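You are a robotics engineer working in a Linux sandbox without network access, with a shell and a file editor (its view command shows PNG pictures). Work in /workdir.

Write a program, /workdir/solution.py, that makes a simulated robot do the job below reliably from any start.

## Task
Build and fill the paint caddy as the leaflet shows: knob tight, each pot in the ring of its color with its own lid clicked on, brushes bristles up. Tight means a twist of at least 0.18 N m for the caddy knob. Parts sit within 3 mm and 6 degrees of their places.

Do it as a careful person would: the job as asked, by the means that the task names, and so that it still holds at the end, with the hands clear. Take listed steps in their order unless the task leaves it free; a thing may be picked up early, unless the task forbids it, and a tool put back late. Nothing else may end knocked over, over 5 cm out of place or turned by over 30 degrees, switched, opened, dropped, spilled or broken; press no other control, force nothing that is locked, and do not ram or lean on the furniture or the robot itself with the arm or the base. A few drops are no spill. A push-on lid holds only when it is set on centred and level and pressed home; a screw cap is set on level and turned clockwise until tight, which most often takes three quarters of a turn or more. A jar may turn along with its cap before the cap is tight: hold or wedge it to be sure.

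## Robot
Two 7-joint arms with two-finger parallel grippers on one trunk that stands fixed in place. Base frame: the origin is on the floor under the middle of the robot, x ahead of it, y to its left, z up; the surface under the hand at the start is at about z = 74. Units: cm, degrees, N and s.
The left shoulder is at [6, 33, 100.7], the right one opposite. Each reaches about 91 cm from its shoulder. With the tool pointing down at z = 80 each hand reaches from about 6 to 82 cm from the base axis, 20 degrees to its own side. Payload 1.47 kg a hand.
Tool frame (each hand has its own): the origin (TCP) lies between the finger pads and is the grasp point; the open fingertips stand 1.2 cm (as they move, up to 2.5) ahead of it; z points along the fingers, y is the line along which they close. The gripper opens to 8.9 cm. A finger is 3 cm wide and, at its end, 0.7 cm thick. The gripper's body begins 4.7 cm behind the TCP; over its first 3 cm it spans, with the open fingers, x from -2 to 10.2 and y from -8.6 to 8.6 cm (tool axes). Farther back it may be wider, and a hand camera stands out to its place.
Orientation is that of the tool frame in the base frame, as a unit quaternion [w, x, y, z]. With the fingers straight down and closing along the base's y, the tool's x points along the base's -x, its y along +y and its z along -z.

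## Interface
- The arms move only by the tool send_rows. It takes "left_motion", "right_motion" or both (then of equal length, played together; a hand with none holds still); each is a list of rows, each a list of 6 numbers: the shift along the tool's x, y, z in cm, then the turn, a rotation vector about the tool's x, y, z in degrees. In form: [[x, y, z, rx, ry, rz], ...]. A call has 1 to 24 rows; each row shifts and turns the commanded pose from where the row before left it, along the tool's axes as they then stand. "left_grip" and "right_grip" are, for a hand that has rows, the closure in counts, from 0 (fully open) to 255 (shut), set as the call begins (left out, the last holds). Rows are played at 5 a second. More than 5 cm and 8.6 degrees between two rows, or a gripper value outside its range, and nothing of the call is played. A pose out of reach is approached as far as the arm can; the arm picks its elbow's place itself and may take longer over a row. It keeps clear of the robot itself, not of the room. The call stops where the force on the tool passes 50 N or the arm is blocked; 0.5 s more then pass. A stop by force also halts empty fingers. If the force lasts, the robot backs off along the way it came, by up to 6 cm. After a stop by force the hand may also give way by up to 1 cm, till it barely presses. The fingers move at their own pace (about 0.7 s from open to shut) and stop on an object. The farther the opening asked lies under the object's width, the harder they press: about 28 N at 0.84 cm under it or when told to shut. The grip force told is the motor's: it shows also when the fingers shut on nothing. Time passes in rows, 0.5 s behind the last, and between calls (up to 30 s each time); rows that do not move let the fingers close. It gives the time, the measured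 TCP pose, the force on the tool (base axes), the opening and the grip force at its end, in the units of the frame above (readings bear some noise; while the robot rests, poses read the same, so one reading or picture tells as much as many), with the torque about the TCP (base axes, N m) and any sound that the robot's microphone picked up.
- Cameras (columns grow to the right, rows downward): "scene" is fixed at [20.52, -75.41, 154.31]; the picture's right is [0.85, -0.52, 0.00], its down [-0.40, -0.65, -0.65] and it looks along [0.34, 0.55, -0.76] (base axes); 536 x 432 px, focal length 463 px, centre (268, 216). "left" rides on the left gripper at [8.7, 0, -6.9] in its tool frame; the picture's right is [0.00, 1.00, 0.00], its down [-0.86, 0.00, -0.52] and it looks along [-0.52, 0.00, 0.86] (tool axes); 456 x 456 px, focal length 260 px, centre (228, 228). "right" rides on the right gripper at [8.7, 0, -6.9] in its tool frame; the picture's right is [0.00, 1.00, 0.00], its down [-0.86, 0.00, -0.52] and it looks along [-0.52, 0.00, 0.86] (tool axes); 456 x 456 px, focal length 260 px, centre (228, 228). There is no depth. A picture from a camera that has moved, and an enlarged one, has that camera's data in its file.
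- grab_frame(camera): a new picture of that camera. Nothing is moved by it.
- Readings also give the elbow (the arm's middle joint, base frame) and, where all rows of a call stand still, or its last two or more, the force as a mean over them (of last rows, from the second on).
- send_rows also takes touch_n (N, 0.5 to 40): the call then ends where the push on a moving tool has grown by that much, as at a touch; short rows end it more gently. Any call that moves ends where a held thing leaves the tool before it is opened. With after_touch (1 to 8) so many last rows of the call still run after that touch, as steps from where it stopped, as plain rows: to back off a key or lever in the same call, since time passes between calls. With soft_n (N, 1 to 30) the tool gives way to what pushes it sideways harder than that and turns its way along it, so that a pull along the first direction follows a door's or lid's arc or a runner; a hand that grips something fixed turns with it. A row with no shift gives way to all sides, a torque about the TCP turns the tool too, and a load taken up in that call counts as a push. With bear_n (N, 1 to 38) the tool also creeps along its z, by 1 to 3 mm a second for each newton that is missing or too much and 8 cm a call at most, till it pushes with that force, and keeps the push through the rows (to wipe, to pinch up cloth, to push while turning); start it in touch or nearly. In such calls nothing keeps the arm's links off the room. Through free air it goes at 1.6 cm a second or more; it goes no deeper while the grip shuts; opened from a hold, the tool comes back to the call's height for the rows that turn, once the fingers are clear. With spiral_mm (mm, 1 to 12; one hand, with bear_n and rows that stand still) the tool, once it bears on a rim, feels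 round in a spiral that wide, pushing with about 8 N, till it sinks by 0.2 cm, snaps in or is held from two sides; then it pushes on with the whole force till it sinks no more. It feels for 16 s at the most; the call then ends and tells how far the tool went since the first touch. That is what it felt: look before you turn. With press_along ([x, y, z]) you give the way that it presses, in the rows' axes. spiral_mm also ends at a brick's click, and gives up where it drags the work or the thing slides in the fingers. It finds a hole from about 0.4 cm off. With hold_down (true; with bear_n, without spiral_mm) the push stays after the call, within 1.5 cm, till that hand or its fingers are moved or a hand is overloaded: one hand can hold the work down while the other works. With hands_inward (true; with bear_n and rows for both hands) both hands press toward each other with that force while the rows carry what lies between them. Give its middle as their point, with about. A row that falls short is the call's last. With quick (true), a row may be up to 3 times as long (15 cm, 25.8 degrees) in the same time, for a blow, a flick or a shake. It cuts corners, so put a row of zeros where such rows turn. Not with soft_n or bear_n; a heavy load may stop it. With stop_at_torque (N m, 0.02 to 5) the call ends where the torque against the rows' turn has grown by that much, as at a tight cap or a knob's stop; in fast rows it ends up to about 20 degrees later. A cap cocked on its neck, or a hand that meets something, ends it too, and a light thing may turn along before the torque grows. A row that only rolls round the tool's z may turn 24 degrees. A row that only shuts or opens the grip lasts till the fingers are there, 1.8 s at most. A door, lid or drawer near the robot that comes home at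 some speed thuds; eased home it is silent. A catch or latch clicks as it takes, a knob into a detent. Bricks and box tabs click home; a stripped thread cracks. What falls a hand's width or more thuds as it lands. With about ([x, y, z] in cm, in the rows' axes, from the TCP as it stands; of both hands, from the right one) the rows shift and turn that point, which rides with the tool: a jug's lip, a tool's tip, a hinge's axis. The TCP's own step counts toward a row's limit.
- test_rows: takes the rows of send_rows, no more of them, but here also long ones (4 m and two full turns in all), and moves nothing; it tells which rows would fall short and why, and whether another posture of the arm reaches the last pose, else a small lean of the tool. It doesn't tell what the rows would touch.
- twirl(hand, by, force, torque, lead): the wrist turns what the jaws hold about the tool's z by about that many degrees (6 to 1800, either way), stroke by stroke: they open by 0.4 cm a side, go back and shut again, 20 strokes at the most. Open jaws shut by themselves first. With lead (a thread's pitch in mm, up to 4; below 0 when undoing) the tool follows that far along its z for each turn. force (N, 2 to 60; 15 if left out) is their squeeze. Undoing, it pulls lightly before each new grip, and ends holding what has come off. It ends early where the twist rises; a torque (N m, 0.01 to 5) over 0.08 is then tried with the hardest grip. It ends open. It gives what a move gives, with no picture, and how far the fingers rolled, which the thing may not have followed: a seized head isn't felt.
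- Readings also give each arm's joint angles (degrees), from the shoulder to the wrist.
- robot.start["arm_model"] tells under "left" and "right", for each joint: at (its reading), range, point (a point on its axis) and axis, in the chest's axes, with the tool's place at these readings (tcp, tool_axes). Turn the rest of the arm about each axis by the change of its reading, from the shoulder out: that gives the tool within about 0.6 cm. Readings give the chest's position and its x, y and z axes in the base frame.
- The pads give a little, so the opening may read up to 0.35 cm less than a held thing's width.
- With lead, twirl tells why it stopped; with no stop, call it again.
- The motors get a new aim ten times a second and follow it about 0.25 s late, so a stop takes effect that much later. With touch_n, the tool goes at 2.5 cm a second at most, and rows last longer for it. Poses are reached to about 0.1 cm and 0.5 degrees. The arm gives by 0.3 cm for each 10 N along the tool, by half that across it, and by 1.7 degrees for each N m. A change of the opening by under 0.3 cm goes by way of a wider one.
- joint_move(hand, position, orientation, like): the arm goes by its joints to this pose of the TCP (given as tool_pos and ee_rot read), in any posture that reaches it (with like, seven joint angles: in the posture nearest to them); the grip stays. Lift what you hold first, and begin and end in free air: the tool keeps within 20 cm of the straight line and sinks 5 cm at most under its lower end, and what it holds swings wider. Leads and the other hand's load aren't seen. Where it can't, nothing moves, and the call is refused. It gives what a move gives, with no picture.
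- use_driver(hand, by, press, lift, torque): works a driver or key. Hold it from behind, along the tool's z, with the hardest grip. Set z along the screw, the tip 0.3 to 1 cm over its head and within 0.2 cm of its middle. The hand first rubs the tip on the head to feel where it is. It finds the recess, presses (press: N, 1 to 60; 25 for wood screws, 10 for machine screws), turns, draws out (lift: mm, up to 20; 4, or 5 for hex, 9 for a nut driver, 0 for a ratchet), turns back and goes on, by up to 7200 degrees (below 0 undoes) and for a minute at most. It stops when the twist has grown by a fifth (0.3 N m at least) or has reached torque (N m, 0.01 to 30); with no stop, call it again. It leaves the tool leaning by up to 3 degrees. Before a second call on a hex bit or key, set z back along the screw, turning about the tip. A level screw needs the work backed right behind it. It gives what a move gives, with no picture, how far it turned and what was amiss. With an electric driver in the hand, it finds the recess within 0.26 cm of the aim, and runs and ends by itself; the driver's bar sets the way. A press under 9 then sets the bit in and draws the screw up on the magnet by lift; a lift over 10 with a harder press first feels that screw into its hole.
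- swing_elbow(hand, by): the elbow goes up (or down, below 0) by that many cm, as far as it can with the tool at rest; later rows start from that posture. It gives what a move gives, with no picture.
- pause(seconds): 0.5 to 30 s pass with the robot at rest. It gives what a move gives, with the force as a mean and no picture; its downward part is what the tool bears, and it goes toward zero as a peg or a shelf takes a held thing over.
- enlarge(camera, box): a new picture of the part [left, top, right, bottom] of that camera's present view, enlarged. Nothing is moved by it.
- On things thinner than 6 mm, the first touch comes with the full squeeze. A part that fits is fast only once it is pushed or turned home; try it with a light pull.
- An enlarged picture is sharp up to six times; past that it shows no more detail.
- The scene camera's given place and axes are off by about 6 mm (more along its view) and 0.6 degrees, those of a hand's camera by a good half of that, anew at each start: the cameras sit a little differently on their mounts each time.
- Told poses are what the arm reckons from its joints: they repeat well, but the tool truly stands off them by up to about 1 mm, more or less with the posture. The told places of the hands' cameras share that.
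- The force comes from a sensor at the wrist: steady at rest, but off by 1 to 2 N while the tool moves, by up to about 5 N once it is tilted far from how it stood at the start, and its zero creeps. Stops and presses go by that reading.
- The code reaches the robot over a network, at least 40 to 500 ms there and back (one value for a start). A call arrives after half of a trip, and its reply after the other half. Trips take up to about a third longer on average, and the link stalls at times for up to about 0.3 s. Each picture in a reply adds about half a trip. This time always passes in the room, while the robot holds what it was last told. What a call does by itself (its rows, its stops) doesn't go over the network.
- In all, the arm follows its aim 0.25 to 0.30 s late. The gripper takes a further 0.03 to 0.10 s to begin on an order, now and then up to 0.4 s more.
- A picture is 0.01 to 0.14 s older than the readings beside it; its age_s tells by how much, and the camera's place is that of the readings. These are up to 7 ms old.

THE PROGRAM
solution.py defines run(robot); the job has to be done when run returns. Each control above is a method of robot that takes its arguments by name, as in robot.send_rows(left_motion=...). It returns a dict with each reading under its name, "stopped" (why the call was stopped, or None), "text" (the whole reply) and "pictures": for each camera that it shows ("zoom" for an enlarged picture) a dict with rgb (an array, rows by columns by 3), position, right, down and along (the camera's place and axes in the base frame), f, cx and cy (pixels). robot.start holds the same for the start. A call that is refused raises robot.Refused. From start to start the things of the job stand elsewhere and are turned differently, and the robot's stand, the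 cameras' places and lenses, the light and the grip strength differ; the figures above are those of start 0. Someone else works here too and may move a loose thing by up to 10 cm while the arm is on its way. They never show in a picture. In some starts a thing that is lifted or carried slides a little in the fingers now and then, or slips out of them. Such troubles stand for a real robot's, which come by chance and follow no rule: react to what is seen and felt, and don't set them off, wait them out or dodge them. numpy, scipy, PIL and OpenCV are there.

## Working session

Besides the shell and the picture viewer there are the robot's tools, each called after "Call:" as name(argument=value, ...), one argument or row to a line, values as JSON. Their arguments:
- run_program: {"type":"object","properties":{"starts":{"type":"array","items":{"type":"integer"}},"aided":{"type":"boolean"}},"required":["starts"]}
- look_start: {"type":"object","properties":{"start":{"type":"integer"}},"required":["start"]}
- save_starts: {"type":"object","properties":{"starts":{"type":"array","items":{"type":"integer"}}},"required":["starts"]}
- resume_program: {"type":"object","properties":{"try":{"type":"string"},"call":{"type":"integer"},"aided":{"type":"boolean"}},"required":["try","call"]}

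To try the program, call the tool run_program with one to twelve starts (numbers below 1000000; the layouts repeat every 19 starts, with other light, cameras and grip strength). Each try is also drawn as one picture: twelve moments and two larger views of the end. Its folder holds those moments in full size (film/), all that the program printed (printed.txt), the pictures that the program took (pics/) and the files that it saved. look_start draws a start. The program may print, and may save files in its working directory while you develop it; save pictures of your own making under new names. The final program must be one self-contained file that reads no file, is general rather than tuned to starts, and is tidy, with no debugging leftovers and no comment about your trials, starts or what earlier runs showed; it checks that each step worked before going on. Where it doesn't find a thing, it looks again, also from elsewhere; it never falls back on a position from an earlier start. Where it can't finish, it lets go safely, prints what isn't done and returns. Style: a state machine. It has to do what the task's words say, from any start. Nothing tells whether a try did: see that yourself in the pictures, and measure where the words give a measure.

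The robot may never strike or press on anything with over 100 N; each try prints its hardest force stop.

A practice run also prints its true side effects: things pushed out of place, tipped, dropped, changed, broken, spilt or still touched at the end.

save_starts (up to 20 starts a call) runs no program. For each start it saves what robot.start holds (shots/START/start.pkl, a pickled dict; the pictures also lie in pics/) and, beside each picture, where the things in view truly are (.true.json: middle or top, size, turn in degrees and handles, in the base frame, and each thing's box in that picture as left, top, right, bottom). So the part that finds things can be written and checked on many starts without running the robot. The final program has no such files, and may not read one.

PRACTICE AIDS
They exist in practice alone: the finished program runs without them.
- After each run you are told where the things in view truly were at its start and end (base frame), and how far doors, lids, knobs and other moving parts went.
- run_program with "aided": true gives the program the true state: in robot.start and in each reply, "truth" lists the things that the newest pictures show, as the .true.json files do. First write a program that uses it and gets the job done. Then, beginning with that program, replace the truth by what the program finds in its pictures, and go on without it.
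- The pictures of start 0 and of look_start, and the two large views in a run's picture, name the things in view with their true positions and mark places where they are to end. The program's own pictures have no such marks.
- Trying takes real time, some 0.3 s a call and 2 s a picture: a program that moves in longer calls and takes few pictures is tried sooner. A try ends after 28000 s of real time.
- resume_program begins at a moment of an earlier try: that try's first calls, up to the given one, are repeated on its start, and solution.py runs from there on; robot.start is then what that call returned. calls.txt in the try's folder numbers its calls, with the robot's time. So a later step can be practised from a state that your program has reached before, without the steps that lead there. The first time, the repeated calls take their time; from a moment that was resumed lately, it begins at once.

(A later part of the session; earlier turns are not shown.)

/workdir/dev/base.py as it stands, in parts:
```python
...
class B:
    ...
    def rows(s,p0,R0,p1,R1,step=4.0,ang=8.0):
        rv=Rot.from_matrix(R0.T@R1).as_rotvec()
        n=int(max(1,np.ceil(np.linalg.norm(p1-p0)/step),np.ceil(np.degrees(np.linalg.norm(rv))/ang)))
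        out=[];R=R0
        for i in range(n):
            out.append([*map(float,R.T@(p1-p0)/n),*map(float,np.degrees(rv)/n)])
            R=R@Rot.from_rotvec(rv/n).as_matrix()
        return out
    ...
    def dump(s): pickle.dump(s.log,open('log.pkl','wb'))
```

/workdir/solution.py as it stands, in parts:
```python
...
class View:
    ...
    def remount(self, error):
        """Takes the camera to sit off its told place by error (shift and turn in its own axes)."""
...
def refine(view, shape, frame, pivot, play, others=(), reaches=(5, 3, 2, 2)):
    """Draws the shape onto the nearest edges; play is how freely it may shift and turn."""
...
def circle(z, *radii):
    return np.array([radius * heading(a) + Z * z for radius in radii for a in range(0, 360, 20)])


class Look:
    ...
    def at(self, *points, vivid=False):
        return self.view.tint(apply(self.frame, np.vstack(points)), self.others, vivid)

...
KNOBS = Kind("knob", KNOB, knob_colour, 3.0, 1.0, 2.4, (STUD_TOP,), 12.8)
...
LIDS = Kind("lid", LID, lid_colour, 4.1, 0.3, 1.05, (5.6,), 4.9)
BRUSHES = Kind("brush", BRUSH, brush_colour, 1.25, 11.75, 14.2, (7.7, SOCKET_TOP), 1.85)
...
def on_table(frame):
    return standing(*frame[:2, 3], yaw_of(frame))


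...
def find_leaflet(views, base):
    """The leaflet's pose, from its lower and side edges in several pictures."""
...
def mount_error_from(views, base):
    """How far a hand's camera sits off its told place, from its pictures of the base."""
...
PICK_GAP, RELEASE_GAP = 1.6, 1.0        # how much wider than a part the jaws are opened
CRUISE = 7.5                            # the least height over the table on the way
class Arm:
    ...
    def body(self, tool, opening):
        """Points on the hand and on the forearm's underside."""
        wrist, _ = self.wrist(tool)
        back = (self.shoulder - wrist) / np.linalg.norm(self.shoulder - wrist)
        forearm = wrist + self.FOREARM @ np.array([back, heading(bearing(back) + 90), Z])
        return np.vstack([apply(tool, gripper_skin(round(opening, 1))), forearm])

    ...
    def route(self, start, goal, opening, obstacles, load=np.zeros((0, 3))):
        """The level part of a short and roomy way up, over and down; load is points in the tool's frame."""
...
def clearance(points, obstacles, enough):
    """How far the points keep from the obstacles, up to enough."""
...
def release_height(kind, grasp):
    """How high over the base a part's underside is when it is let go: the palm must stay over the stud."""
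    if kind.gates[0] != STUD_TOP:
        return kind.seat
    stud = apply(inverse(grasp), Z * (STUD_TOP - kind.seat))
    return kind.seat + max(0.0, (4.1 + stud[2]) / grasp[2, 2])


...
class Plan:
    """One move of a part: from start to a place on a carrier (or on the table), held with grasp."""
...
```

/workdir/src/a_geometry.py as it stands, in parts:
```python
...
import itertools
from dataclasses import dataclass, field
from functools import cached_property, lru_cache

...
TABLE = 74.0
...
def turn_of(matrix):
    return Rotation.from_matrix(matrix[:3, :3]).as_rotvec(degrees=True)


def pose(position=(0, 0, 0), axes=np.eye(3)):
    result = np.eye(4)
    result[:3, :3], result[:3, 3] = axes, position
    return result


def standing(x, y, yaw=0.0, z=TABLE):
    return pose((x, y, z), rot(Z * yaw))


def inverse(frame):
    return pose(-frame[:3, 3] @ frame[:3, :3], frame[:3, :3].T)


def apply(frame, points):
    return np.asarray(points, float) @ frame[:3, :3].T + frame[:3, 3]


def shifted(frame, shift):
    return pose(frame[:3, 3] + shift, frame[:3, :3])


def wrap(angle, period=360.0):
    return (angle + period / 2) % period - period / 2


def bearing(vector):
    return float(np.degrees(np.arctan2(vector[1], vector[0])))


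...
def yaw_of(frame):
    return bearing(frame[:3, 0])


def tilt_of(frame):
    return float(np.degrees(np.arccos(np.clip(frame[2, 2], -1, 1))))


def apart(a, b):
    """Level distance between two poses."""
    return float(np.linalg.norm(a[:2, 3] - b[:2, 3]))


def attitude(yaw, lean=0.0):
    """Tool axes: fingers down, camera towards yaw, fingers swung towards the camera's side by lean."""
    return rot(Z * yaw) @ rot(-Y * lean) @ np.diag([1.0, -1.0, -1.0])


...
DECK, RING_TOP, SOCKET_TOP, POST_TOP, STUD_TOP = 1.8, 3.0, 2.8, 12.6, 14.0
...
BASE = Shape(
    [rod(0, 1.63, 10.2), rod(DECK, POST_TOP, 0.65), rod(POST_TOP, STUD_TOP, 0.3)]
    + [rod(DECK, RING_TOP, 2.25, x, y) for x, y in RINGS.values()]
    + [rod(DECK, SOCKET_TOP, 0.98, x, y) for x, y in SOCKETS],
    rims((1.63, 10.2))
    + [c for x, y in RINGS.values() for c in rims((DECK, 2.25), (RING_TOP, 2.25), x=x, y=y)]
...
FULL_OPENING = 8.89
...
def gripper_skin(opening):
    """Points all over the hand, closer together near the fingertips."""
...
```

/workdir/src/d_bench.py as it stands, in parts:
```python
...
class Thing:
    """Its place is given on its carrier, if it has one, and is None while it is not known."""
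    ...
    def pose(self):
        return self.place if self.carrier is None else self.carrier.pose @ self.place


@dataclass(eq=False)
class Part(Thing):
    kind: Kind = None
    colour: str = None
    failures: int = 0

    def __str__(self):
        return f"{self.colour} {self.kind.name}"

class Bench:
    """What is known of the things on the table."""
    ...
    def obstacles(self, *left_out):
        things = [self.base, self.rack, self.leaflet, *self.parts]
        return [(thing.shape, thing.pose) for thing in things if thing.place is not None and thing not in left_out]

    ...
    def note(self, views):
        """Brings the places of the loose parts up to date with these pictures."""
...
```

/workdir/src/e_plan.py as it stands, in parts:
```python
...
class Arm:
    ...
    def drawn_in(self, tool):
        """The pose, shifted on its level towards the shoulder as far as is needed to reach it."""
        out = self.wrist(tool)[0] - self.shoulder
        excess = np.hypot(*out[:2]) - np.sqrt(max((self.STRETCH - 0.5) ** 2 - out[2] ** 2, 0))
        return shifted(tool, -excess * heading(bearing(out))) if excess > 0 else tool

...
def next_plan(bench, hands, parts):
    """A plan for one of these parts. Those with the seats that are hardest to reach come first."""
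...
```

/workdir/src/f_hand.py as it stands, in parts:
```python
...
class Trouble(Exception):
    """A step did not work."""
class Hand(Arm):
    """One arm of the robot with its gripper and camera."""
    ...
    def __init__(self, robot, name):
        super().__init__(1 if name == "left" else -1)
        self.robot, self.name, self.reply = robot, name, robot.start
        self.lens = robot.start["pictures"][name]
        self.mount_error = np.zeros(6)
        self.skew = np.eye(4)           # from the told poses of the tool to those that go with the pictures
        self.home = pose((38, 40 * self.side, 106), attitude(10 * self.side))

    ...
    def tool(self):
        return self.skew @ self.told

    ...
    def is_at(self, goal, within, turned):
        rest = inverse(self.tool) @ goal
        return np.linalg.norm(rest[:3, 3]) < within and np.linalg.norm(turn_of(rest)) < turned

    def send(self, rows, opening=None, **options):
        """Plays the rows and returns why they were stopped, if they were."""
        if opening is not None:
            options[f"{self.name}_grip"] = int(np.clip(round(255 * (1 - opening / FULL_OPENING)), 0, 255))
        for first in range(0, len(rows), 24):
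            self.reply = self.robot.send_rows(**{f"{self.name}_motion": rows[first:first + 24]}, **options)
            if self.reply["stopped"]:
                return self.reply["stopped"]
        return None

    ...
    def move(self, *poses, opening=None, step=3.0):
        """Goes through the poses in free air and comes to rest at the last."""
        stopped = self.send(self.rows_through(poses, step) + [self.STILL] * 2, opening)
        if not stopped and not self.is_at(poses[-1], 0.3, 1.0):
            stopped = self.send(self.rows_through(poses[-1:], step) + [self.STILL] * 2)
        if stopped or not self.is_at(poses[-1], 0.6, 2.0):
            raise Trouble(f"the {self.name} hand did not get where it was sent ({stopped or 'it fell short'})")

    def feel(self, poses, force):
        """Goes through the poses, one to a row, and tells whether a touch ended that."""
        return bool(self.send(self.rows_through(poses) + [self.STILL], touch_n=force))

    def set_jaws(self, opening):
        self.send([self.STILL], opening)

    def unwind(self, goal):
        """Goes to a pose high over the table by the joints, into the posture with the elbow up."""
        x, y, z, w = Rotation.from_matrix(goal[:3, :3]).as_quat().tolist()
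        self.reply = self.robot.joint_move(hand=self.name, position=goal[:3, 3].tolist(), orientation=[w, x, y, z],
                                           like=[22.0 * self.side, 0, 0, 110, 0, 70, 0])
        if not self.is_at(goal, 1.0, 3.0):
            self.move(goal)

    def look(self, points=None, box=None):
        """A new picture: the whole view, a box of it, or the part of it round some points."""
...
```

```bash
cd /workdir && python3 - <<'EOF'
p='/workdir/src/a_geometry.py'; s=open(p).read()
s=s.replace("from functools import","from enum import Enum, auto\nfrom functools import").replace("import dataclass, field","import dataclass")
open(p,'w').write(s)
p='/workdir/src/f_hand.py'; s=open(p).read()
s=s.replace('''        for first in range(0, len(rows), 24):
            self.reply = self.robot.send_rows(**{f"{self.name}_motion": rows[first:first + 24]}, **options)
''','''        for first in range(0, len(rows), 24):
            self.reply = self.robot.send_rows(**{f"{self.name}_motion": rows[first:first + 24]}, **options)
            self.heard += "".join(line for line in self.reply["text"].splitlines() if line.startswith("heard"))
''')
s=s.replace('''        self.mount_error = np.zeros(6)
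''','''        self.mount_error, self.heard = np.zeros(6), ""
''')
open(p,'w').write(s)
p='/workdir/src/d_bench.py'; s=open(p).read()
s=s.replace('''else self.carrier.pose @ self.place

''','''else self.carrier.pose @ self.place

    def put(self, frame):
        self.place = frame if self.carrier is None else inverse(self.carrier.pose) @ frame

    def bounds(self, margin=0.0):
        """Points round the thing, to aim a camera at."""
        radius = self.shape.radius + margin
        return apply(self.pose, np.vstack([circle(0, radius), circle(self.shape.height if radius < 8 else 2, radius)]))

''',1)
open(p,'w').write(s)
EOF
cat > src/g_job.py <<'EOF'


# ------------------------------------------------------------------------------------- the job

class State(Enum):
    SURVEY = auto()         # look over the table
    CALIBRATE = auto()      # find how the hand cameras sit, then the parts
    CHOOSE = auto()         # plan the leaflet's next step
    SEARCH = auto()         # look for a part whose place is not known
    APPROACH = auto()       # go over the part and see that it is still there
    GRASP = auto()
    CARRY = auto()
    ALIGN = auto()          # measure the held part and its seat, and line them up
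    INSERT = auto()
    TIGHTEN = auto()
    RELEASE = auto()
    CHECK = auto()          # see that the part sits in its place
    INSPECT = auto()        # look at the finished caddy
    FINISH = auto()


STATIONS = {"left": [(45, 28, 0), (68, 28, 0), (56, 6, 0)], "right": [(45, -34, 0), (68, -34, 0), (56, -12, 0)]}
MORE_STATIONS = [(36, 12, 0), (52, 46, 0), (66, 14, -35), (64, 40, 40), (40, 36, -70), (50, 16, 70)]
KNOB_TORQUE = 0.25
MOST_FAILURES = 6


class Job:
    def __init__(self, robot):
        self.robot, self.bench = robot, Bench()
        self.hands = [Hand(robot, "left"), Hand(robot, "right")]
        self.survey_views = {hand: [] for hand in self.hands}
        self.plan = self.hand = self.part = self.held = None
        self.jams, self.faults = 0, []

    def run(self):
        state = State.SURVEY
        while state is not State.FINISH:
            try:
                state = getattr(self, state.name.lower())()
            except (Trouble, self.robot.Refused) as trouble:
                state = self.recover(trouble)
        self.finish()

    # ---- moving

    def travel(self, hand, goal, opening=None):
        """Takes a hand, with the part that it holds, to goal by a way that is clear."""
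        load = apply(inverse(self.plan.grasp), self.held.shape.skin) if self.held else np.zeros((0, 3))
        legs = hand.route(hand.tool, goal, max(opening or 0, hand.opening), self.bench.obstacles(self.held), load)
        if legs is None:
            raise Trouble(f"the {hand.name} hand has no clear way")
        up, over, down = legs
        hand.move(*up, up[-1], *over, over[-1], *down, opening=opening)

    def park(self, hand):
        if not hand.is_at(hand.home, 3, 15):
            self.travel(hand, hand.home)

    def take_turn(self, hand):
        """Gets the other hand out of this one's way."""
        self.park(next(other for other in self.hands if other is not hand))
        self.hand = hand

    def scan(self, hand):
        """The hand's whole view, and its far corners enlarged."""
        size = hand.lens["rgb"].shape[0]
        side = int(0.61 * size)
        return [hand.look(), hand.look(box=[0, 0, side, side]), hand.look(box=[size - side, 0, size, side])]

    def over_base(self, hand, roll, height):
        """A pose from which the hand's camera sees the whole base."""
        centre = self.bench.base.pose[:3, 3]
        axes = attitude(bearing(centre - hand.shoulder) + roll, 20 if abs(roll) < 45 else 0)
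        return hand.drawn_in(pose(centre + Z * height - 6 * axes[:, 2] * (1, 1, 0), axes))

    # ---- measuring

    def sight(self, view, part, span):
        """Measures where a part stands, within span of where it was. Tells whether it is there."""
        others, turn = self.bench.obstacles(part), bool(part.shape.period)
        middle = part.pose @ pose(Z * part.kind.high)
        sway = 1.0 * (part.kind is BRUSHES)
        match = locate(view, part.shape, part.pose, (span, span, 0, 0, 0, 8 * turn), (0.5, 0.5, 0.07, sway, sway, 3 * turn), middle, others)
        if match.support < 0.5 or match.seen < 0.3:
            return False
        part.put(standing(*apply(match.pose, Z * part.kind.high)[:2], yaw_of(match.pose), part.pose[2, 3]))
        return True

    def measure_base(self, hand):
        base = self.bench.base
        others = self.bench.obstacles(base, self.held)
        view = hand.look(base.bounds())
        if self.held:
            others.append((self.held.shape, view.tool @ inverse(self.plan.grasp)))
        match = locate(view, BASE, standing(*base.pose[:2, 3], yaw_of(base.pose)), (0.8, 0.8, 0, 0, 0, 3), (0.5, 0.5, 0.07, 0.1, 0.1, 2), others=others)
        if match.support < 0.5:
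            raise Trouble("the base is not where it was")
        base.place = match.pose

    def measure_hold(self):
        """Measures how the held part lies between the fingers."""
        hand, part, kind = self.hand, self.part, self.part.kind
        held = Thing(part.shape, hand.tool @ inverse(self.plan.grasp))
        view = hand.look(held.bounds(0.7))
        frame = view.tool @ inverse(self.plan.grasp)
        pivot = pose(apply(frame, Z * (kind.low + kind.high) / 2), view.tool[:3, :3])
        others = self.bench.obstacles(part)
        for shift, swing in ((0.6, 8), (1.6, 40)):
            match = locate(view, part.shape, frame, (shift, 0, shift, 0, swing, 0), (0.3, 0.1, 0.3, 0.3, 3, 0), pivot, others)
            if match.support > 0.55:
                break
        else:
            raise Trouble(f"the {part} is not seen in the hand")
        if kind is not BRUSHES and np.linalg.norm(turn_of(inverse(frame) @ match.pose)) < 2.0:
            level = pose(match.pose[:3, 3], frame[:3, :3])
            match = refine(view, part.shape, level, pivot, (0.3, 0.1, 0.3, 0, 0, 0), others, (3, 2, 2))
        self.plan.grasp = inverse(match.pose) @ view.tool

    def holds(self):
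        return abs(self.hand.opening - self.part.kind.width) < 0.4

    def gates(self):
        return self.part.kind.gates if self.plan.carrier else (0.0,)

    def tool_at(self, height):
        """The tool's pose that has the held part upright over its target, its underside at this height."""
        target = self.plan.target
        foot = apply(target, Z * (height - (self.part.kind.seat if self.plan.carrier else 0)))
        return standing(*foot[:2], yaw_of(target), foot[2]) @ self.plan.grasp

    # ---- states

    def survey(self):
        for hand in self.hands:
            hand.move(shifted(hand.tool, Z * (108 - hand.tool[2, 3])))
            hand.unwind(hand.home)
        for hand, views in self.survey_views.items():
            for x, y, yaw in STATIONS[hand.name]:
                hand.move(pose((x, y, 109), attitude(yaw, 20)))
                views += self.scan(hand)
            hand.move(hand.home)
        views = [view for views in self.survey_views.values() for view in views]
        for thing, find in ((self.bench.base, find_base), (self.bench.rack, find_rack)):
            matches = [match for match in map(find, views) if match]
            if not matches:
                raise Trouble("the base or the brush rack is not seen")
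            thing.place = on_table(max(matches, key=lambda match: match.support * match.seen).pose)
        self.bench.leaflet.place = find_leaflet(views, self.bench.base.pose)
        return State.CALIBRATE

    def calibrate(self):
        for hand, earlier in self.survey_views.items():
            self.take_turn(hand)
            views = []
            for roll in (-110 * hand.side, 0, 110 * hand.side):
                self.travel(hand, self.over_base(hand, roll, 24))
                views.append(hand.look(self.bench.base.bounds(1.5)))
            hand.mount_error = mount_error_from(views, self.bench.base.pose)
            if hand.mount_error is None:
                raise Trouble(f"the {hand.name} camera does not see the base well")
            self.measure_base(hand)
            for view in earlier:
                view.remount(hand.mount_error)
        self.bench.note([view for views in self.survey_views.values() for view in views])
        return State.CHOOSE

    def choose(self):
        missing = self.bench.missing()
        if not missing:
            return State.INSPECT
        self.part = next((part for part in missing if part.place is None), None)
        if self.part:
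            return State.SEARCH
        self.part = missing[0]
        self.plan = next_plan(self.bench, self.hands, [part for part in missing if part.kind is self.part.kind])
        if self.plan is None:
            raise Trouble(f"no hand can get at the {self.part}")
        self.part = self.plan.part
        return State.APPROACH

    def search(self):
        stations = [(hand, x, y, yaw) for hand in self.hands for x, y, yaw in STATIONS[hand.name]]
        stations += [(hand, x, y * hand.side, yaw * hand.side) for hand in self.hands for x, y, yaw in MORE_STATIONS]
        for hand, x, y, yaw in sorted(stations, key=lambda station: station[0] is not self.hand):
            self.take_turn(hand)
            self.travel(hand, hand.drawn_in(pose((x, y, 105), attitude(yaw, 20))), FULL_OPENING)
            self.bench.note(self.scan(hand))
            if self.part.place is not None:
                return State.CHOOSE
        self.faults.append(f"the {self.part} is not found")
        return State.FINISH

    def approach(self):
        plan, part, kind = self.plan, self.part, self.part.kind
        self.take_turn(plan.hand)
        rise = max(part.shape.height, CRUISE) + 1.5 - kind.low
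        self.travel(self.hand, self.hand.drawn_in(shifted(plan.start @ plan.grasp, Z * rise)), kind.width + PICK_GAP)
        view = self.hand.look()
        self.bench.note([view])
        if not self.sight(view, part, 2.0):
            part.place = None
            return State.CHOOSE
        room = clearance(self.hand.body(plan.start @ plan.grasp, self.hand.opening), self.bench.obstacles(part), 1)
        return State.GRASP if apart(part.pose, plan.start) < 1.0 and room > 0.1 else State.CHOOSE

    def grasp(self):
        hand, plan, part, kind = self.hand, self.plan, self.part, self.part.kind

        def grip(rise):
            yaw = yaw_of(plan.start) + (wrap(yaw_of(part.pose) - yaw_of(plan.start), 90) if part.shape.period else 0)
            return shifted(standing(*part.pose[:2, 3], yaw, part.pose[2, 3]) @ plan.grasp, Z * rise)

        rise = part.shape.height - kind.low + 1.2
        hand.move(hand.drawn_in(grip(rise)))
        if not self.sight(hand.look(part.bounds(1.5)), part, 0.8):
            return State.APPROACH
        hand.move(hand.drawn_in(grip(rise)))
        if hand.feel([grip(min(rise, 3.0)), grip(0)], 5) and not hand.is_at(grip(0), 0.3, 2):
            raise Trouble(f"the fingers met something on their way down to the {part}")
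        hand.set_jaws(0)
        if not self.holds():
            raise Trouble(f"the fingers did not close on the {part}")
        self.held, self.jams = part, 0
        return State.CARRY

    def carry(self):
        self.travel(self.hand, self.tool_at(self.gates()[0] + 2.5))
        return State.ALIGN

    def align(self):
        for gap in (2.5, 0.9):
            if not self.hand.is_at(self.tool_at(self.gates()[0] + gap), 0.5, 2):
                self.hand.move(self.tool_at(self.gates()[0] + gap))
            if not self.holds():
                raise Trouble(f"the {self.part} has slipped out")
            self.measure_hold()
            if self.plan.carrier is None:
                break
            self.measure_base(self.hand)
        self.hand.move(self.tool_at(self.gates()[0] + 0.9))
        return State.INSERT

    def insert(self):
        hand, kind, on_base = self.hand, self.part.kind, self.plan.carrier is not None
        seat = kind.seat if on_base else 0.0
        end = release_height(kind, self.plan.grasp) if on_base else seat
        snaps = on_base and kind is LIDS
        bottom = end if end > seat else seat - (0.6 if snaps else 0.3)
        heights = [self.gates()[0] + 0.9]
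        while heights[-1] > bottom:
            near = any(-0.5 < heights[-1] - level < 0.75 for level in (*self.gates(), seat))
            heights.append(max(heights[-1] - (0.12 if near else 0.45), bottom))
        hand.heard = ""
        hand.feel([self.tool_at(height) for height in heights[1:]], 11 if snaps else 4)
        if on_base and kind is KNOBS:
            end = STUD_TOP
        if self.holds() and hand.tool[2, 3] < self.tool_at(end)[2, 3] + 0.3:
            return State.TIGHTEN if on_base and kind is KNOBS else State.RELEASE
        self.jams += 1
        hand.move(shifted(hand.tool, Z * (self.tool_at(self.gates()[0] + 2.5)[2, 3] - hand.tool[2, 3])))
        if self.jams > 3:
            raise Trouble(f"the {self.part} does not go into its place")
        return State.ALIGN

    def tighten(self):
        hand = self.hand
        for _ in range(6):
            hand.reply = self.robot.twirl(hand=hand.name, by=1080, torque=KNOB_TORQUE, lead=1.0)
            if hand.reply["stopped"]:
                break
        return State.RELEASE

    def release(self):
        hand, part, kind = self.hand, self.part, self.part.kind
        hand.set_jaws(max(kind.width + RELEASE_GAP, hand.opening))
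        part.place, part.carrier, self.held = self.plan.place, self.plan.carrier, None
        top = max(part.pose[2, 3] + part.shape.height, TABLE + self.gates()[0])
        lowest = apply(hand.tool, gripper_skin(round(hand.opening, 1)))[:, 2].min()
        hand.move(hand.drawn_in(shifted(hand.tool, Z * (top + 2.0 - lowest))))
        return State.CHECK if part.carrier else State.CHOOSE

    def check(self):
        self.measure_base(self.hand)
        self.misfit(self.hand.look(self.part.bounds(1.0)), self.part)
        return State.CHOOSE

    def misfit(self, view, part):
        """How a part on the base lies against its seat: the match and its pose in the seat's frame."""
        pivot = part.pose @ pose(Z * part.shape.height / 2)
        match = locate(view, part.shape, part.pose, (0.2, 0.2, 0.8, 0, 0, 0), (0.05, 0.05, 0.5, 2, 2, 2 * bool(part.shape.period)),
                       pivot, self.bench.obstacles(part))
        return match, inverse(part.pose) @ match.pose

    def inspect(self):
        return State.FINISH

    def recover(self, trouble):
        print(f"Trouble: {trouble}")
        self.faults.append(str(trouble))
        return State.FINISH

    def finish(self):
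        for hand in self.hands:
            try:
                self.park(hand)
            except (Trouble, self.robot.Refused) as trouble:
                self.faults.append(str(trouble))
        self.faults += [f"the {part} is not in its place" for part in self.bench.missing()]
        print("Not done: " + "; ".join(self.faults) if self.faults else "The caddy is built and filled.")


def run(robot):
    Job(robot).run()
EOF
cat > dev/z_debug.py <<'EOF'


# ---- development tail
import pickle as _pk, time as _time, traceback as _tb
np.set_printoptions(precision=2, suppress=True, linewidth=220)
_D = {'t': 0.0, 'f': None, 'pic': 0, 'truth': {}, 'job': None}
def _log(*a):
    if _D['f'] is None: _D['f'] = open('log.txt', 'w')
    print(f"{_D['t']:6.1f}", *a, file=_D['f'], flush=True)
class _Robot:
    def __init__(s, r): s.r = r; s.start = r.start; s.Refused = r.Refused; s.n = 0
    def __getattr__(s, name):
        f = getattr(s.r, name)
        def call(**kw):
            s.n += 1
            try: r = f(**kw)
            except s.r.Refused as e:
                _log(f'   #{s.n}', name, 'REFUSED', e); raise
            _D['t'] = r.get('time_s', _D['t'])
            t = r.get('truth')
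            if t:
                for x in (t['things'] if isinstance(t, dict) else t): _D['truth'].setdefault(x['name'], []).append(x)
            if name in ('grab_frame', 'enlarge'): _D['pic'] = s.n; return r
            h = kw.get('hand') or ('left' if 'left_motion' in kw else 'right')
            if h + '_tool_pos' in r:
                extra = [l[:70] for l in r['text'].split('\n') if l.startswith(('heard', 'fingers', 'strokes'))]
                opts = {k: v for k, v in kw.items() if not k.endswith('motion') and k not in ('hand', 'position', 'orientation', 'like')}
                _log(f'   #{s.n}', name[:5], h[0], len(kw.get(h + '_motion', [])), opts or '', 'p', r[h + '_tool_pos'], 'F', r[h + '_wrist_force'], 'M', r[h + '_moment'][2], 'o', r[h + '_opening'], 'ez', r[h + '_elbow'][2], 'J', [round(j) for j in r[h + '_joint angles']], (r['stopped'] or '')[:110], extra or '')
            return r
        return call
def _wrap_state(name):
    f = getattr(Job, name)
    def g(self):
        _log(name.upper(), self.part or ''); c = _time.process_time()
        out = f(self)
        if name == 'choose' and out is State.APPROACH:
            p = self.plan
            _log('  plan', p.part, p.hand.name, 'cost', round(p.cost, 1), 'lean', round(bearing((-p.grasp[2, 2], p.grasp[0, 2]))), 'at', p.start[:2, 3], 'yaw', round(yaw_of(p.start)), '->', round(yaw_of(p.target)), 'base' if p.carrier else 'table', 'cpu', round(_time.process_time() - c, 1))
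        if name == 'calibrate':
            _log('  mounts', [h.mount_error for h in self.hands], 'parts', [(str(p), None if p.place is None else p.pose[:2, 3].round(1).tolist()) for p in self.bench.parts])
        _D.setdefault('states', []).append((self.robot.n, out.name, _snapshot(self)))
        return out
    setattr(Job, name, g)
def _snapshot(j):
    b = j.bench; T = [b.base, b.rack, b.leaflet] + b.parts; ix = lambda t: None if t is None else T.index(t)
    p = j.plan
    return dict(things=[(t.place, ix(t.carrier)) for t in T], mounts=[h.mount_error for h in j.hands], skews=[h.skew for h in j.hands], hand=None if j.hand is None else j.hands.index(j.hand), part=ix(j.part), held=ix(j.held),
                plan=None if p is None else dict(vars(p), part=ix(p.part), hand=j.hands.index(p.hand), carrier=ix(p.carrier)))
def _restore(j, s):
    b = j.bench; T = [b.base, b.rack, b.leaflet] + b.parts; th = lambda i: None if i is None else T[i]
    for t, (pl, c) in zip(T, s['things']): t.place, t.carrier = pl, th(c)
    for h, m, k in zip(j.hands, s['mounts'], s['skews']): h.mount_error, h.skew = m, k
    j.hand = None if s['hand'] is None else j.hands[s['hand']]; j.part, j.held = th(s['part']), th(s['held'])
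    if s['plan']: j.plan = Plan(**dict(s['plan'], part=th(s['plan']['part']), hand=j.hands[s['plan']['hand']], carrier=th(s['plan']['carrier'])))
for _s in State:
    if _s is not State.FINISH: _wrap_state(_s.name.lower())
_names = {id(v): k for k, v in list(globals().items()) if isinstance(v, Shape)}
_locate = locate
def locate(view, shape, frame, spans, play, pivot=None, others=(), keep=3):
    m = _locate(view, shape, frame, spans, play, pivot, others, keep)
    if hasattr(view, 'n') and _D['job'].bench.leaflet.place is not None:
        d = turn_of(m.pose @ inverse(frame))
        _log(f'      fit {_names.get(id(shape))} pic#{view.n} s{m.support:.2f} v{m.seen:.2f} at', m.pose[:3, 3], 'shift', m.pose[:3, 3] - frame[:3, 3], 'turn', d, 'tilt', round(tilt_of(m.pose), 1))
        _D.setdefault('fits', []).append(dict(n=view.n, shape=_names.get(id(shape)), frame=frame, pose=m.pose, spans=spans, play=play, pivot=pivot, others=[(_names.get(id(s)), f) for s, f in others]))
    return m
_look = Hand.look
def _look2(self, points=None, box=None):
    v = _look(self, points, box); v.n = _D['pic']
    _D.setdefault('views', {})[v.n] = dict(hand=self.name, told=v.told, f=v.f, centre=v.centre, opening=v.opening, mount=self.mount_error)
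    return v
Hand.look = _look2
_hold = Job.measure_hold
def _hold2(self):
    g = self.plan.grasp; _hold(self); a, b = inverse(g), inverse(self.plan.grasp)
    _log('      hold: origin in tool', b[:3, 3], 'change', b[:3, 3] - a[:3, 3], 'turn', turn_of(b @ inverse(a)))
Job.measure_hold = _hold2
_recover = Job.recover
def _recover2(self, trouble):
    _log('TROUBLE', trouble); return _recover(self, trouble)
Job.recover = _recover2
def run(robot):
    j = _D['job'] = Job(_Robot(robot))
    try:
        if 'RESUME' in globals(): RESUME(j)
        j.run()
    except Exception:
        _log(_tb.format_exc()); print(_tb.format_exc()[-900:])
    finally:
        _pk.dump({k: _D.get(k) for k in ('states', 'fits', 'views', 'truth')}, open('log.pkl', 'wb'))
EOF
cat > dev/build.sh <<'EOF'
#!/bin/sh
cd /workdir && cat src/[a-y]_*.py "$@" > solution.py && python3 -c "import ast;ast.parse(open('solution.py').read())" && wc -l solution.py
EOF
chmod +x dev/build.sh; dev/build.sh dev/z_debug.py
```

```text
1548 solution.py
```

Call:
run_program(
  starts=[12,4],
)

```text
start 12: the program ran to its end; ended at 182 s after 88 calls; force stops 0; side effects: cd spider is still touched; picture: runs/013_start12/film.png
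truly, at the start (base frame, cm): caddy base middle [56.9, -9.2, 81.0], turned -91.0 degrees; red paint pot middle [47.6, 18.3, 75.9], turned -129.0 degrees; orange paint pot middle [42.3, 30.5, 75.9], turned -148.0 degrees; yellow paint pot middle [42.4, -2.1, 75.9], turned 15.0 degrees; green paint pot middle [55.3, 10.9, 75.9], turned 82.0 degrees; blue paint pot middle [30.6, 7.2, 75.9], turned 121.0 degrees; purple paint pot middle [61.5, 15.9, 75.9], turned 70.0 degrees; spacer tube middle [49.3, 9.9, 76.6], turned 66.0 degrees; brush holder middle [71.4, 19.7, 74.9], turned -70.0 degrees; carrying grip middle [69.3, 28.1, 76.0], turned 58.0 degrees; chubby brush middle [65.6, -24.5, 83.1], turned 92.0 degrees; chubby brush middle [65.8, -30.0, 83.1], turned 162.0 degrees; chubby brush middle [65.9, -35.5, 83.1], turned -128.0 degrees; chubby brush middle [66.1, -41.0, 83.1], turned -58.0 degrees; red pot lid middle [52.0, -25.0, 74.6], turned 39.0 degrees; orange pot lid middle [34.0, -32.9, 74.6], turned 131.0 degrees
truly, at the end (base frame, cm): caddy base middle [56.9, -9.2, 81.0], turned -91.0 degrees; red paint pot middle [47.6, 18.3, 75.9], turned -129.0 degrees; orange paint pot middle [42.3, 30.5, 75.9], turned -148.0 degrees; yellow paint pot middle [42.4, -2.1, 75.9], turned 15.0 degrees; green paint pot middle [55.3, 10.9, 75.9], turned 82.0 degrees; blue paint pot middle [30.6, 7.2, 75.9], turned 121.0 degrees; purple paint pot middle [61.5, 15.9, 75.9], turned 70.0 degrees; spacer tube middle [57.0, -9.2, 78.4], turned 66.0 degrees; brush holder middle [38.3, 40.0, 103.6], turned -80.0 degrees; carrying grip middle [69.3, 28.1, 76.0], turned 58.0 degrees; chubby brush middle [65.6, -24.5, 83.1], turned 92.0 degrees; chubby brush middle [65.8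, -30.0, 83.1], turned 162.0 degrees; chubby brush middle [65.9, -35.5, 83.1], turned -128.0 degrees; chubby brush middle [66.1, -41.0, 83.1], turned -58.0 degrees; red pot lid middle [52.0, -25.0, 74.6], turned 39.0 degrees; orange pot lid middle [34.0, -32.9, 74.6], turned 131.0 degrees
Trouble: the left hand did not get where it was sent (it fell short)
Not done: the left hand did not get where it was sent (it fell short); the black brush holder is not in its place; the brown carrying grip is not in its place; the gold knob is not in its place; the red pot is not in its place; the orange pot is not in its place; the yellow pot is not in its place; the green pot is not in its place; the blue pot is not in its place; the purple pot is not in its place; the red lid is not in its place; the orange lid is not in its place; the yellow lid is not in its place; the green lid is not in its place; the blue lid is not in its place; the purple lid is not in its place; the teal brush is not in its place; the teal brush is not in its place; the teal brush is not in its place; the teal brush is not in its place

start 4: the program ran to its end; ended at 887 s after 382 calls; force stops 0; side effects: none; picture: runs/013_start4/film.png
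truly, at the start (base frame, cm): caddy base middle [57.0, 3.0, 81.0], turned -90.0 degrees; red paint pot middle [54.2, 19.9, 75.9], turned 28.0 degrees; orange paint pot middle [51.2, 41.2, 75.9], turned -146.0 degrees; yellow paint pot middle [63.1, 33.9, 75.9], turned 179.0 degrees; green paint pot middle [33.1, 33.0, 75.9], turned 127.0 degrees; blue paint pot middle [42.0, 24.5, 75.9], turned -92.0 degrees; purple paint pot middle [61.4, 26.8, 75.9], turned -89.0 degrees; spacer tube middle [67.2, 44.1, 76.6], turned -176.0 degrees; brush holder middle [83.7, 30.4, 74.9], turned -141.0 degrees; carrying grip middle [42.3, 11.4, 76.0], turned -141.0 degrees; chubby brush middle [64.7, -16.2, 83.1], turned 94.0 degrees; chubby brush middle [65.1, -21.7, 83.1], turned 164.0 degrees; chubby brush middle [65.6, -27.2, 83.1], turned -126.0 degrees; chubby brush middle [66.0, -32.6, 83.1], turned -56.0 degrees; red pot lid middle [72.4, -0.5, 74.6], turned -24.0 degrees; orange pot lid middle [74.7, -30.9, 74.6], turned 48.0 degrees
truly, at the end (base frame, cm): caddy base middle [57.0, 3.0, 81.0], turned -90.0 degrees; red paint pot middle [49.7, 3.0, 77.7], turned 13.0 degrees; orange paint pot middle [53.4, -3.3, 77.7], turned 131.0 degrees; green paint pot middle [64.4, 3.0, 77.7], turned 142.0 degrees; blue paint pot middle [60.7, 9.3, 77.7], turned -152.0 degrees; purple paint pot middle [53.3, 9.3, 77.7], turned -179.0 degrees; spacer tube middle [56.9, 3.0, 78.4], turned 158.0 degrees; brush holder middle [57.0, 3.0, 81.9], turned 180.0 degrees; carrying grip middle [57.0, 2.9, 84.8], turned -139.0 degrees; chubby brush middle [64.7, -16.2, 83.1], turned 94.0 degrees; chubby brush middle [65.1, -21.7, 83.1], turned 164.0 degrees; chubby brush middle [65.6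, -27.2, 83.1], turned -126.0 degrees; chubby brush middle [66.0, -32.6, 83.1], turned -56.0 degrees; red pot lid middle [72.4, -0.5, 74.6], turned -24.0 degrees; orange pot lid middle [53.4, -3.3, 79.5], turned 129.0 degrees; yellow pot lid middle [60.7, -3.3, 79.5], turned 147.0 degrees
Trouble: the left hand did not get where it was sent (it fell short)
Not done: the left hand did not get where it was sent (it fell short); the red lid is not in its place; the teal brush is not in its place; the teal brush is not in its place; the teal brush is not in its place; the teal brush is not in its place
```

```bash
cd /workdir && sed -n '/CALIBRATE/,$p' runs/013_start12/log.txt | cut -c1-210; tail -22 runs/013_start4/log.txt | cut -c1-210
```

```text
  35.9 CALIBRATE 
  52.7    #31 send_ l 24  p [49.63, 10.81, 97.86] F [0.5, -0.1, 0.4] M 0.0 o 8.88 ez 129.6 J [38, 3, -11, 111, 0, 66, -66]  
  56.0    #32 send_ l 13  p [57.46, -9.16, 97.8] F [-0.3, -0.5, 0.4] M -0.01 o 8.88 ez 117.99 J [40, 44, -2, 51, 1, 85, -110]  
  61.7    #34 send_ l 24  p [55.8, -8.02, 97.98] F [0.5, -0.1, 0.2] M 0.0 o 8.88 ez 126.41 J [56, 20, -20, 96, 10, 44, -6]  
  62.5    #35 send_ l 1  p [55.75, -8.02, 97.9] F [0.1, -0.1, -0.1] M 0.0 o 8.88 ez 126.41 J [56, 20, -20, 96, 10, 44, -6]  
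  68.2    #37 send_ l 24  p [57.31, -9.2, 97.94] F [-0.3, -0.3, 0.0] M -0.01 o 8.88 ez 117.4 J [55, 47, -33, 52, 24, 87, 100]  
  69.1    #38 send_ l 1  p [57.3, -9.21, 97.95] F [-0.3, -0.1, 0.2] M -0.01 o 8.88 ez 117.4 J [55, 47, -33, 52, 24, 87, 100]  
  69.1       fit BASE pic#33 s0.95 v1.00 at [56.17 -9.03 74.16] shift [-1.03  0.13  0.16] turn [ 0.24 -0.    0.12] tilt 0.2
  69.1       fit BASE pic#36 s0.96 v1.00 at [56.85 -9.55 74.35] shift [-0.34 -0.39  0.35] turn [-0.1   0.43  0.05] tilt 0.4
  69.1       fit BASE pic#39 s0.94 v1.00 at [57.19 -8.75 74.22] shift [-0.    0.41  0.22] turn [-0.42 -0.05  0.14] tilt 0.4
  69.1       fit BASE pic#40 s0.92 v1.00 at [56.74 -9.07 74.06] shift [-0.45  0.09  0.06] turn [-0.02  0.01 -0.01] tilt 0.0
  75.2    #41 send_ l 24  p [38.38, 40.02, 97.98] F [-0.3, -0.1, 0.5] M 0.01 o 8.88 ez 124.3 J [46, -44, -47, 139, -31, 76, 27]  
  77.2    #42 send_ l 7  p [38.43, 39.96, 105.92] F [-0.3, -0.6, 0.6] M -0.01 o 8.88 ez 124.9 J [47, -43, -41, 127, -27, 88, 26]  
  82.7    #43 send_ r 24  p [48.35, -22.77, 98.02] F [0.1, 0.1, -0.1] M 0.01 o 8.88 ez 130.41 J [20, -7, -6, 122, -1, 65, -61]  
  85.8    #44 send_ r 12  p [56.76, -9.18, 97.98] F [-0.1, -0.1, 0.0] M 0.0 o 8.88 ez 127.12 J [24, 17, 1, 93, 0, 70, -110]  
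  91.5    #46 send_ r 24  p [54.8, -9.95, 98.1] F [0.1, -0.2, -1.0] M 0.03 o 8.88 ez 129.98 J [28, 0, -3, 122, -1, 38, 1]  
  92.4    #47 send_ r 1  p [54.8, -9.95, 98.08] F [0.0, -0.3, -0.8] M 0.03 o 8.88 ez 130.0 J [28, 0, -3, 122, -1, 38, 1]  
  98.0    #49 send_ r 24  p [56.64, -9.03, 98.09] F [-0.2, -0.1, -0.2] M 0.01 o 8.88 ez 127.19 J [35, 17, -12, 93, 4, 70, 107]  
  98.9    #50 send_ r 1  p [56.64, -9.04, 98.08] F [0.0, 0.0, -0.2] M 0.01 o 8.88 ez 127.19 J [35, 17, -12, 93, 4, 70, 107]  
  98.9       fit BASE pic#45 s0.95 v1.00 at [56.65 -8.8  74.29] shift [-0.09  0.27  0.23] turn [-0.03  0.23 -0.02] tilt 0.2
  98.9       fit BASE pic#48 s0.96 v1.00 at [57.2  -9.06 74.39] shift [0.46 0.01 0.34] turn [0.21 0.06 0.  ] tilt 0.2
  98.9       fit BASE pic#51 s0.94 v1.00 at [56.86 -9.55 74.26] shift [ 0.12 -0.48  0.2 ] turn [-0.09  0.01 -0.03] tilt 0.1
  98.9       fit BASE pic#52 s0.92 v1.00 at [56.9  -9.12 74.01] shift [ 0.16 -0.05  0.01] turn [0.   0.02 0.08] tilt 0.0
  98.9   mounts [array([-0.17,  0.44,  0.41,  0.24, -0.28,  0.02]), array([-0.14,  0.18,  0.41, -0.09,  0.15, -0.04])] parts [('grey spacer', [49.1, 10.0]), ('black brush holder', [71.2, 19.7]), ('brown carryin
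  98.9 CHOOSE 
  98.9   plan grey spacer right cost 3.7 lean 0 at [49.07  9.99] yaw 38 -> 29 base cpu 1.0
  98.9 APPROACH grey spacer
 116.8    #53 send_ r 24 {'right_grip': 143} p [49.09, 9.92, 87.71] F [0.1, -0.3, -0.3] M 0.01 o 3.89 ez 122.81 J [34, 32, 14, 89, -8, 60, 13]  
 118.4    #54 send_ r 4 {'right_grip': 143} p [49.04, 9.89, 85.47] F [-0.4, -0.3, -0.2] M 0.01 o 3.89 ez 122.28 J [34, 34, 13, 90, -9, 57, 13]  
 118.4       fit SPACER pic#55 s0.84 v1.00 at [49.29  9.84 74.01] shift [-0.02 -0.02  0.01] turn [0. 0. 0.] tilt 0.0
 118.4 GRASP grey spacer
 120.3    #56 send_ r 3  p [49.23, 9.91, 82.82] F [0.0, -0.1, -0.3] M 0.01 o 3.89 ez 121.49 J [34, 36, 13, 91, -9, 54, 13]  
 120.3       fit SPACER pic#57 s0.80 v1.00 at [49.32  9.88 74.07] shift [0.03 0.04 0.07] turn [0. 0. 0.] tilt 0.0
 121.8    #58 send_ r 3  p [49.23, 9.91, 82.83] F [-0.2, -0.1, 0.0] M 0.0 o 3.89 ez 121.49 J [34, 36, 13, 91, -9, 54, 13]  
 123.9    #59 send_ r 3 {'touch_n': 5} p [49.26, 9.83, 80.39] F [-0.1, 0.0, -0.4] M 0.01 o 3.89 ez 120.68 J [34, 38, 12, 92, -10, 51, 13]  
 125.0    #60 send_ r 1 {'right_grip': 255} p [49.27, 9.83, 80.4] F [-0.1, 0.1, 0.1] M 0.0 o 2.26 ez 120.68 J [34, 38, 12, 92, -10, 51, 13]  
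 125.0 CARRY grey spacer
 129.9    #61 send_ r 21  p [56.87, -9.16, 96.8] F [-0.1, -0.2, -0.4] M 0.01 o 2.26 ez 127.09 J [18, 18, 8, 94, -3, 68, -2]  
 129.9 ALIGN grey spacer
 129.9       fit SPACER pic#62 s0.76 v1.00 at [56.94 -9.18 90.49] shift [ 0.02 -0.    0.08] turn [-0.26  0.08 -0.  ] tilt 0.2
 129.9       hold: origin in tool [0.02 0.02 6.33] change [ 0.02  0.02 -0.06] turn [ 0. -0. -0.]
 129.9       fit BASE pic#63 s0.93 v0.97 at [56.9  -9.13 74.06] shift [-0.   -0.01  0.06] turn [ 0.    0.03 -0.01] tilt 0.0
 131.6    #64 send_ r 3  p [56.76, -9.09, 95.26] F [0.1, -0.3, -0.4] M 0.0 o 2.26 ez 126.89 J [18, 18, 8, 96, -3, 66, -2]  
 131.6       fit SPACER pic#65 s0.78 v1.00 at [56.71 -9.2  88.62] shift [-0.14 -0.06 -0.33] turn [ 0.54 -0.96 -0.  ] tilt 1.2
 131.6       hold: origin in tool [-0.12  0.01  6.59] change [-0.14 -0.01  0.26] turn [-0. -0.  0.]
 131.6       fit BASE pic#66 s0.93 v0.96 at [56.88 -9.16 74.06] shift [-0.02 -0.02  0.06] turn [-0.    0.04  0.02] tilt 0.0
 133.4    #67 send_ r 3  p [57.05, -9.1, 95.52] F [0.0, -0.4, -0.8] M 0.0 o 2.26 ez 126.8 J [18, 18, 8, 95, -3, 66, -2]  
 133.4 INSERT grey spacer
 138.9    #68 send_ r 24 {'touch_n': 4} p [56.88, -9.04, 89.91] F [0.3, -0.2, -0.5] M 0.01 o 2.26 ez 126.09 J [18, 22, 8, 100, -4, 59, -2]  
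 142.6    #69 send_ r 15 {'touch_n': 4} p [56.84, -9.05, 83.94] F [-0.5, -0.1, -0.6] M 0.01 o 2.18 ez 124.7 J [19, 26, 8, 104, -4, 50, -1]  
 142.6 RELEASE grey spacer
 143.7    #70 send_ r 1 {'right_grip': 160} p [56.85, -9.06, 83.94] F [-0.2, -0.1, -0.2] M 0.0 o 3.33 ez 124.7 J [18, 26, 8, 104, -4, 51, -1]  
 145.5    #71 send_ r 5  p [56.83, -9.0, 92.42] F [-0.2, -0.3, -0.5] M 0.01 o 3.33 ez 126.51 J [18, 20, 8, 98, -3, 62, -2]  
 145.5 CHECK grey spacer
 145.5       fit BASE pic#72 s0.92 v0.97 at [56.9  -9.14 74.08] shift [0.02 0.02 0.08] turn [-0.    0.05 -0.01] tilt 0.0
 145.5       fit SPACER pic#73 s0.89 v0.87 at [57.02 -9.12 75.98] shift [0.12 0.02 0.09] turn [ 0.    0.06 -0.  ] tilt 0.1
 145.5 CHOOSE grey spacer
 145.5   plan black brush holder left cost 3.1 lean 0 at [71.2  19.71] yaw 20 -> -91 base cpu 0.1
 145.5 APPROACH black brush holder
 151.5    #74 send_ r 24  p [37.82, -40.03, 105.95] F [0.0, 0.0, -0.5] M 0.0 o 3.33 ez 128.59 J [-4, -30, -7, 130, -4, 80, 1]  
 152.3    #75 send_ r 1  p [37.81, -40.03, 105.93] F [0.1, -0.4, -0.1] M 0.0 o 3.33 ez 128.6 J [-4, -30, -7, 130, -3, 80, 1]  
 157.8    #76 send_ l 24 {'left_grip': 143} p [67.22, 22.05, 85.43] F [-1.1, -0.3, 0.2] M -0.01 o 3.89 ez 118.2 J [155, -47, -131, 84, -37, 66, 48]  
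 159.7    #77 send_ l 6 {'left_grip': 143} p [71.36, 19.42, 85.51] F [-0.7, -0.2, 0.3] M 0.0 o 3.89 ez 114.38 J [165, -55, -133, 67, -39, 73, 49]  
 159.7       fit HOLDER pic#78 s0.78 v1.00 at [71.21 19.75 74.02] shift [-0.05 -0.03  0.02] turn [ 0.    0.   -1.61] tilt 0.0
 159.7 GRASP black brush holder
 162.2    #79 send_ l 5  p [71.29, 19.71, 79.42] F [-0.5, -0.7, 0.2] M 0.0 o 3.89 ez 112.31 J [165, -60, -135, 70, -42, 67, 51]  
 162.2       fit HOLDER pic#80 s0.72 v0.79 at [71.21 19.77 74.05] shift [0.01 0.02 0.05] turn [0.   0.   0.12] tilt 0.0
 163.8    #81 send_ l 3  p [71.37, 19.65, 79.39] F [-0.4, -0.5, 0.2] M -0.01 o 3.89 ez 112.11 J [165, -60, -135, 69, -42, 67, 51]  
 165.7    #82 send_ l 3 {'touch_n': 5} p [71.41, 19.75, 77.3] F [-0.5, -0.3, 0.0] M -0.01 o 3.89 ez 111.49 J [166, -61, -137, 69, -41, 64, 51]  
 166.9    #83 send_ l 1 {'left_grip': 255} p [71.41, 19.74, 77.29] F [-0.6, -0.2, 0.0] M -0.01 o 2.29 ez 111.49 J [166, -61, -137, 69, -41, 64, 51]  
 166.9 CARRY black brush holder
 172.5    #84 send_ l 24  p [61.54, 0.18, 94.8] F [-0.5, -0.8, 0.4] M 0.0 o 2.29 ez 115.82 J [175, -55, -112, 65, -50, 88, -2]  
 173.8    #85 send_ l 10  p [60.42, -1.92, 94.8] F [-0.8, 0.1, 0.0] M 0.0 o 2.29 ez 112.09 J [175, -66, -93, 64, -68, 97, -4]  
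 174.6    #86 send_ l 6  p [60.3, -2.05, 94.7] F [-0.6, -0.1, 0.1] M 0.0 o 2.29 ez 112.09 J [175, -67, -93, 64, -68, 97, -5]  
 174.6 TROUBLE the left hand did not get where it was sent (it fell short)
 180.2    #87 send_ l 24  p [38.32, 40.0, 97.03] F [-0.5, -0.3, 0.1] M -0.01 o 2.29 ez 111.6 J [74, -74, -56, 137, -54, 100, 49]  
 182.0    #88 send_ l 6  p [38.35, 39.99, 106.02] F [-0.4, -0.3, 0.1] M -0.01 o 2.29 ez 114.99 J [78, -68, -48, 124, -46, 108, 47]  
 859.8    #369 send_ l 3  p [53.3, 9.31, 83.12] F [-0.7, -0.4, -0.5] M 0.0 o 4.08 ez 109.09 J [143, -73, -91, 108, -74, 84, -21]  
 859.8       fit LID pic#370 s0.78 v1.00 at [53.25  9.23 80.51] shift [ 0.    0.01 -0.01] turn [0.16 0.06 0.  ] tilt 0.1
 859.8       hold: origin in tool [ 0.01 -0.02  2.71] change [-0. -0.  0.] turn [-0.  0.  0.]
 859.8       fit BASE pic#371 s0.79 v0.44 at [56.98  2.89 74.04] shift [0.   0.01 0.04] turn [-0.02 -0.   -0.01] tilt 0.0
 862.4    #372 send_ l 3  p [53.44, 9.25, 83.12] F [-0.5, -0.4, -0.6] M 0.0 o 4.08 ez 109.08 J [143, -73, -91, 107, -74, 84, -21]  
 862.4 INSERT purple lid
 866.7    #373 send_ l 17 {'touch_n': 11} p [53.4, 9.31, 81.54] F [-0.5, -0.2, 1.1] M 0.01 o 4.08 ez 108.27 J [143, -74, -92, 108, -76, 84, -20] stopped in row 17 (left hand): the force on the tool changed by a
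 866.7 RELEASE purple lid
 868.0    #374 send_ l 1 {'left_grip': 109} p [53.4, 9.3, 81.54] F [-0.5, -0.5, -0.2] M 0.0 o 5.08 ez 108.27 J [143, -74, -92, 108, -76, 84, -20]  
 869.4    #375 send_ l 3  p [53.41, 9.28, 84.11] F [-0.4, -0.7, -0.5] M 0.0 o 5.08 ez 109.51 J [143, -73, -90, 107, -73, 86, -21]  
 869.4 CHECK purple lid
 869.4       fit BASE pic#376 s0.79 v0.43 at [56.96  2.92 74.02] shift [-0.02  0.03  0.02] turn [-0.01 -0.    0.01] tilt 0.0
 869.4       fit LID pic#377 s0.84 v0.92 at [53.28  9.23 78.88] shift [-0.03 -0.01 -0.04] turn [-0.17  0.12 -0.  ] tilt 0.2
 869.4 CHOOSE purple lid
 869.4   plan red lid left cost 3.0 lean 18 at [72.68 -0.76] yaw -8 -> -15 base cpu 1.0
 869.4 APPROACH red lid
 877.0    #378 send_ l 24 {'left_grip': 92} p [72.71, -0.6, 86.38] F [-0.6, -0.8, -0.3] M 0.04 o 5.68 ez 105.11 J [176, -81, -91, 59, -95, 82, 47]  
 878.1    #379 send_ l 3  p [72.94, -0.41, 86.22] F [-0.5, -0.7, -0.2] M 0.04 o 5.68 ez 105.0 J [176, -81, -91, 59, -95, 82, 47]  
 878.1 TROUBLE the left hand did not get where it was sent (it fell short)
 879.4    #380 send_ l 24  p [72.94, -0.2, 88.09] F [-0.3, -0.4, -0.5] M 0.02 o 5.68 ez 105.79 J [176, -80, -90, 58, -94, 83, 46]  
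 882.4    #381 send_ l 11  p [66.98, 2.7, 103.94] F [-0.4, -0.4, -0.5] M 0.02 o 5.68 ez 113.69 J [168, -65, -82, 66, -83, 95, 51]  
 886.9    #382 send_ l 18  p [38.08, 40.01, 106.05] F [-0.5, -0.3, -0.5] M 0.0 o 5.68 ez 108.0 J [94, -83, -43, 122, -55, 124, 59]  
```

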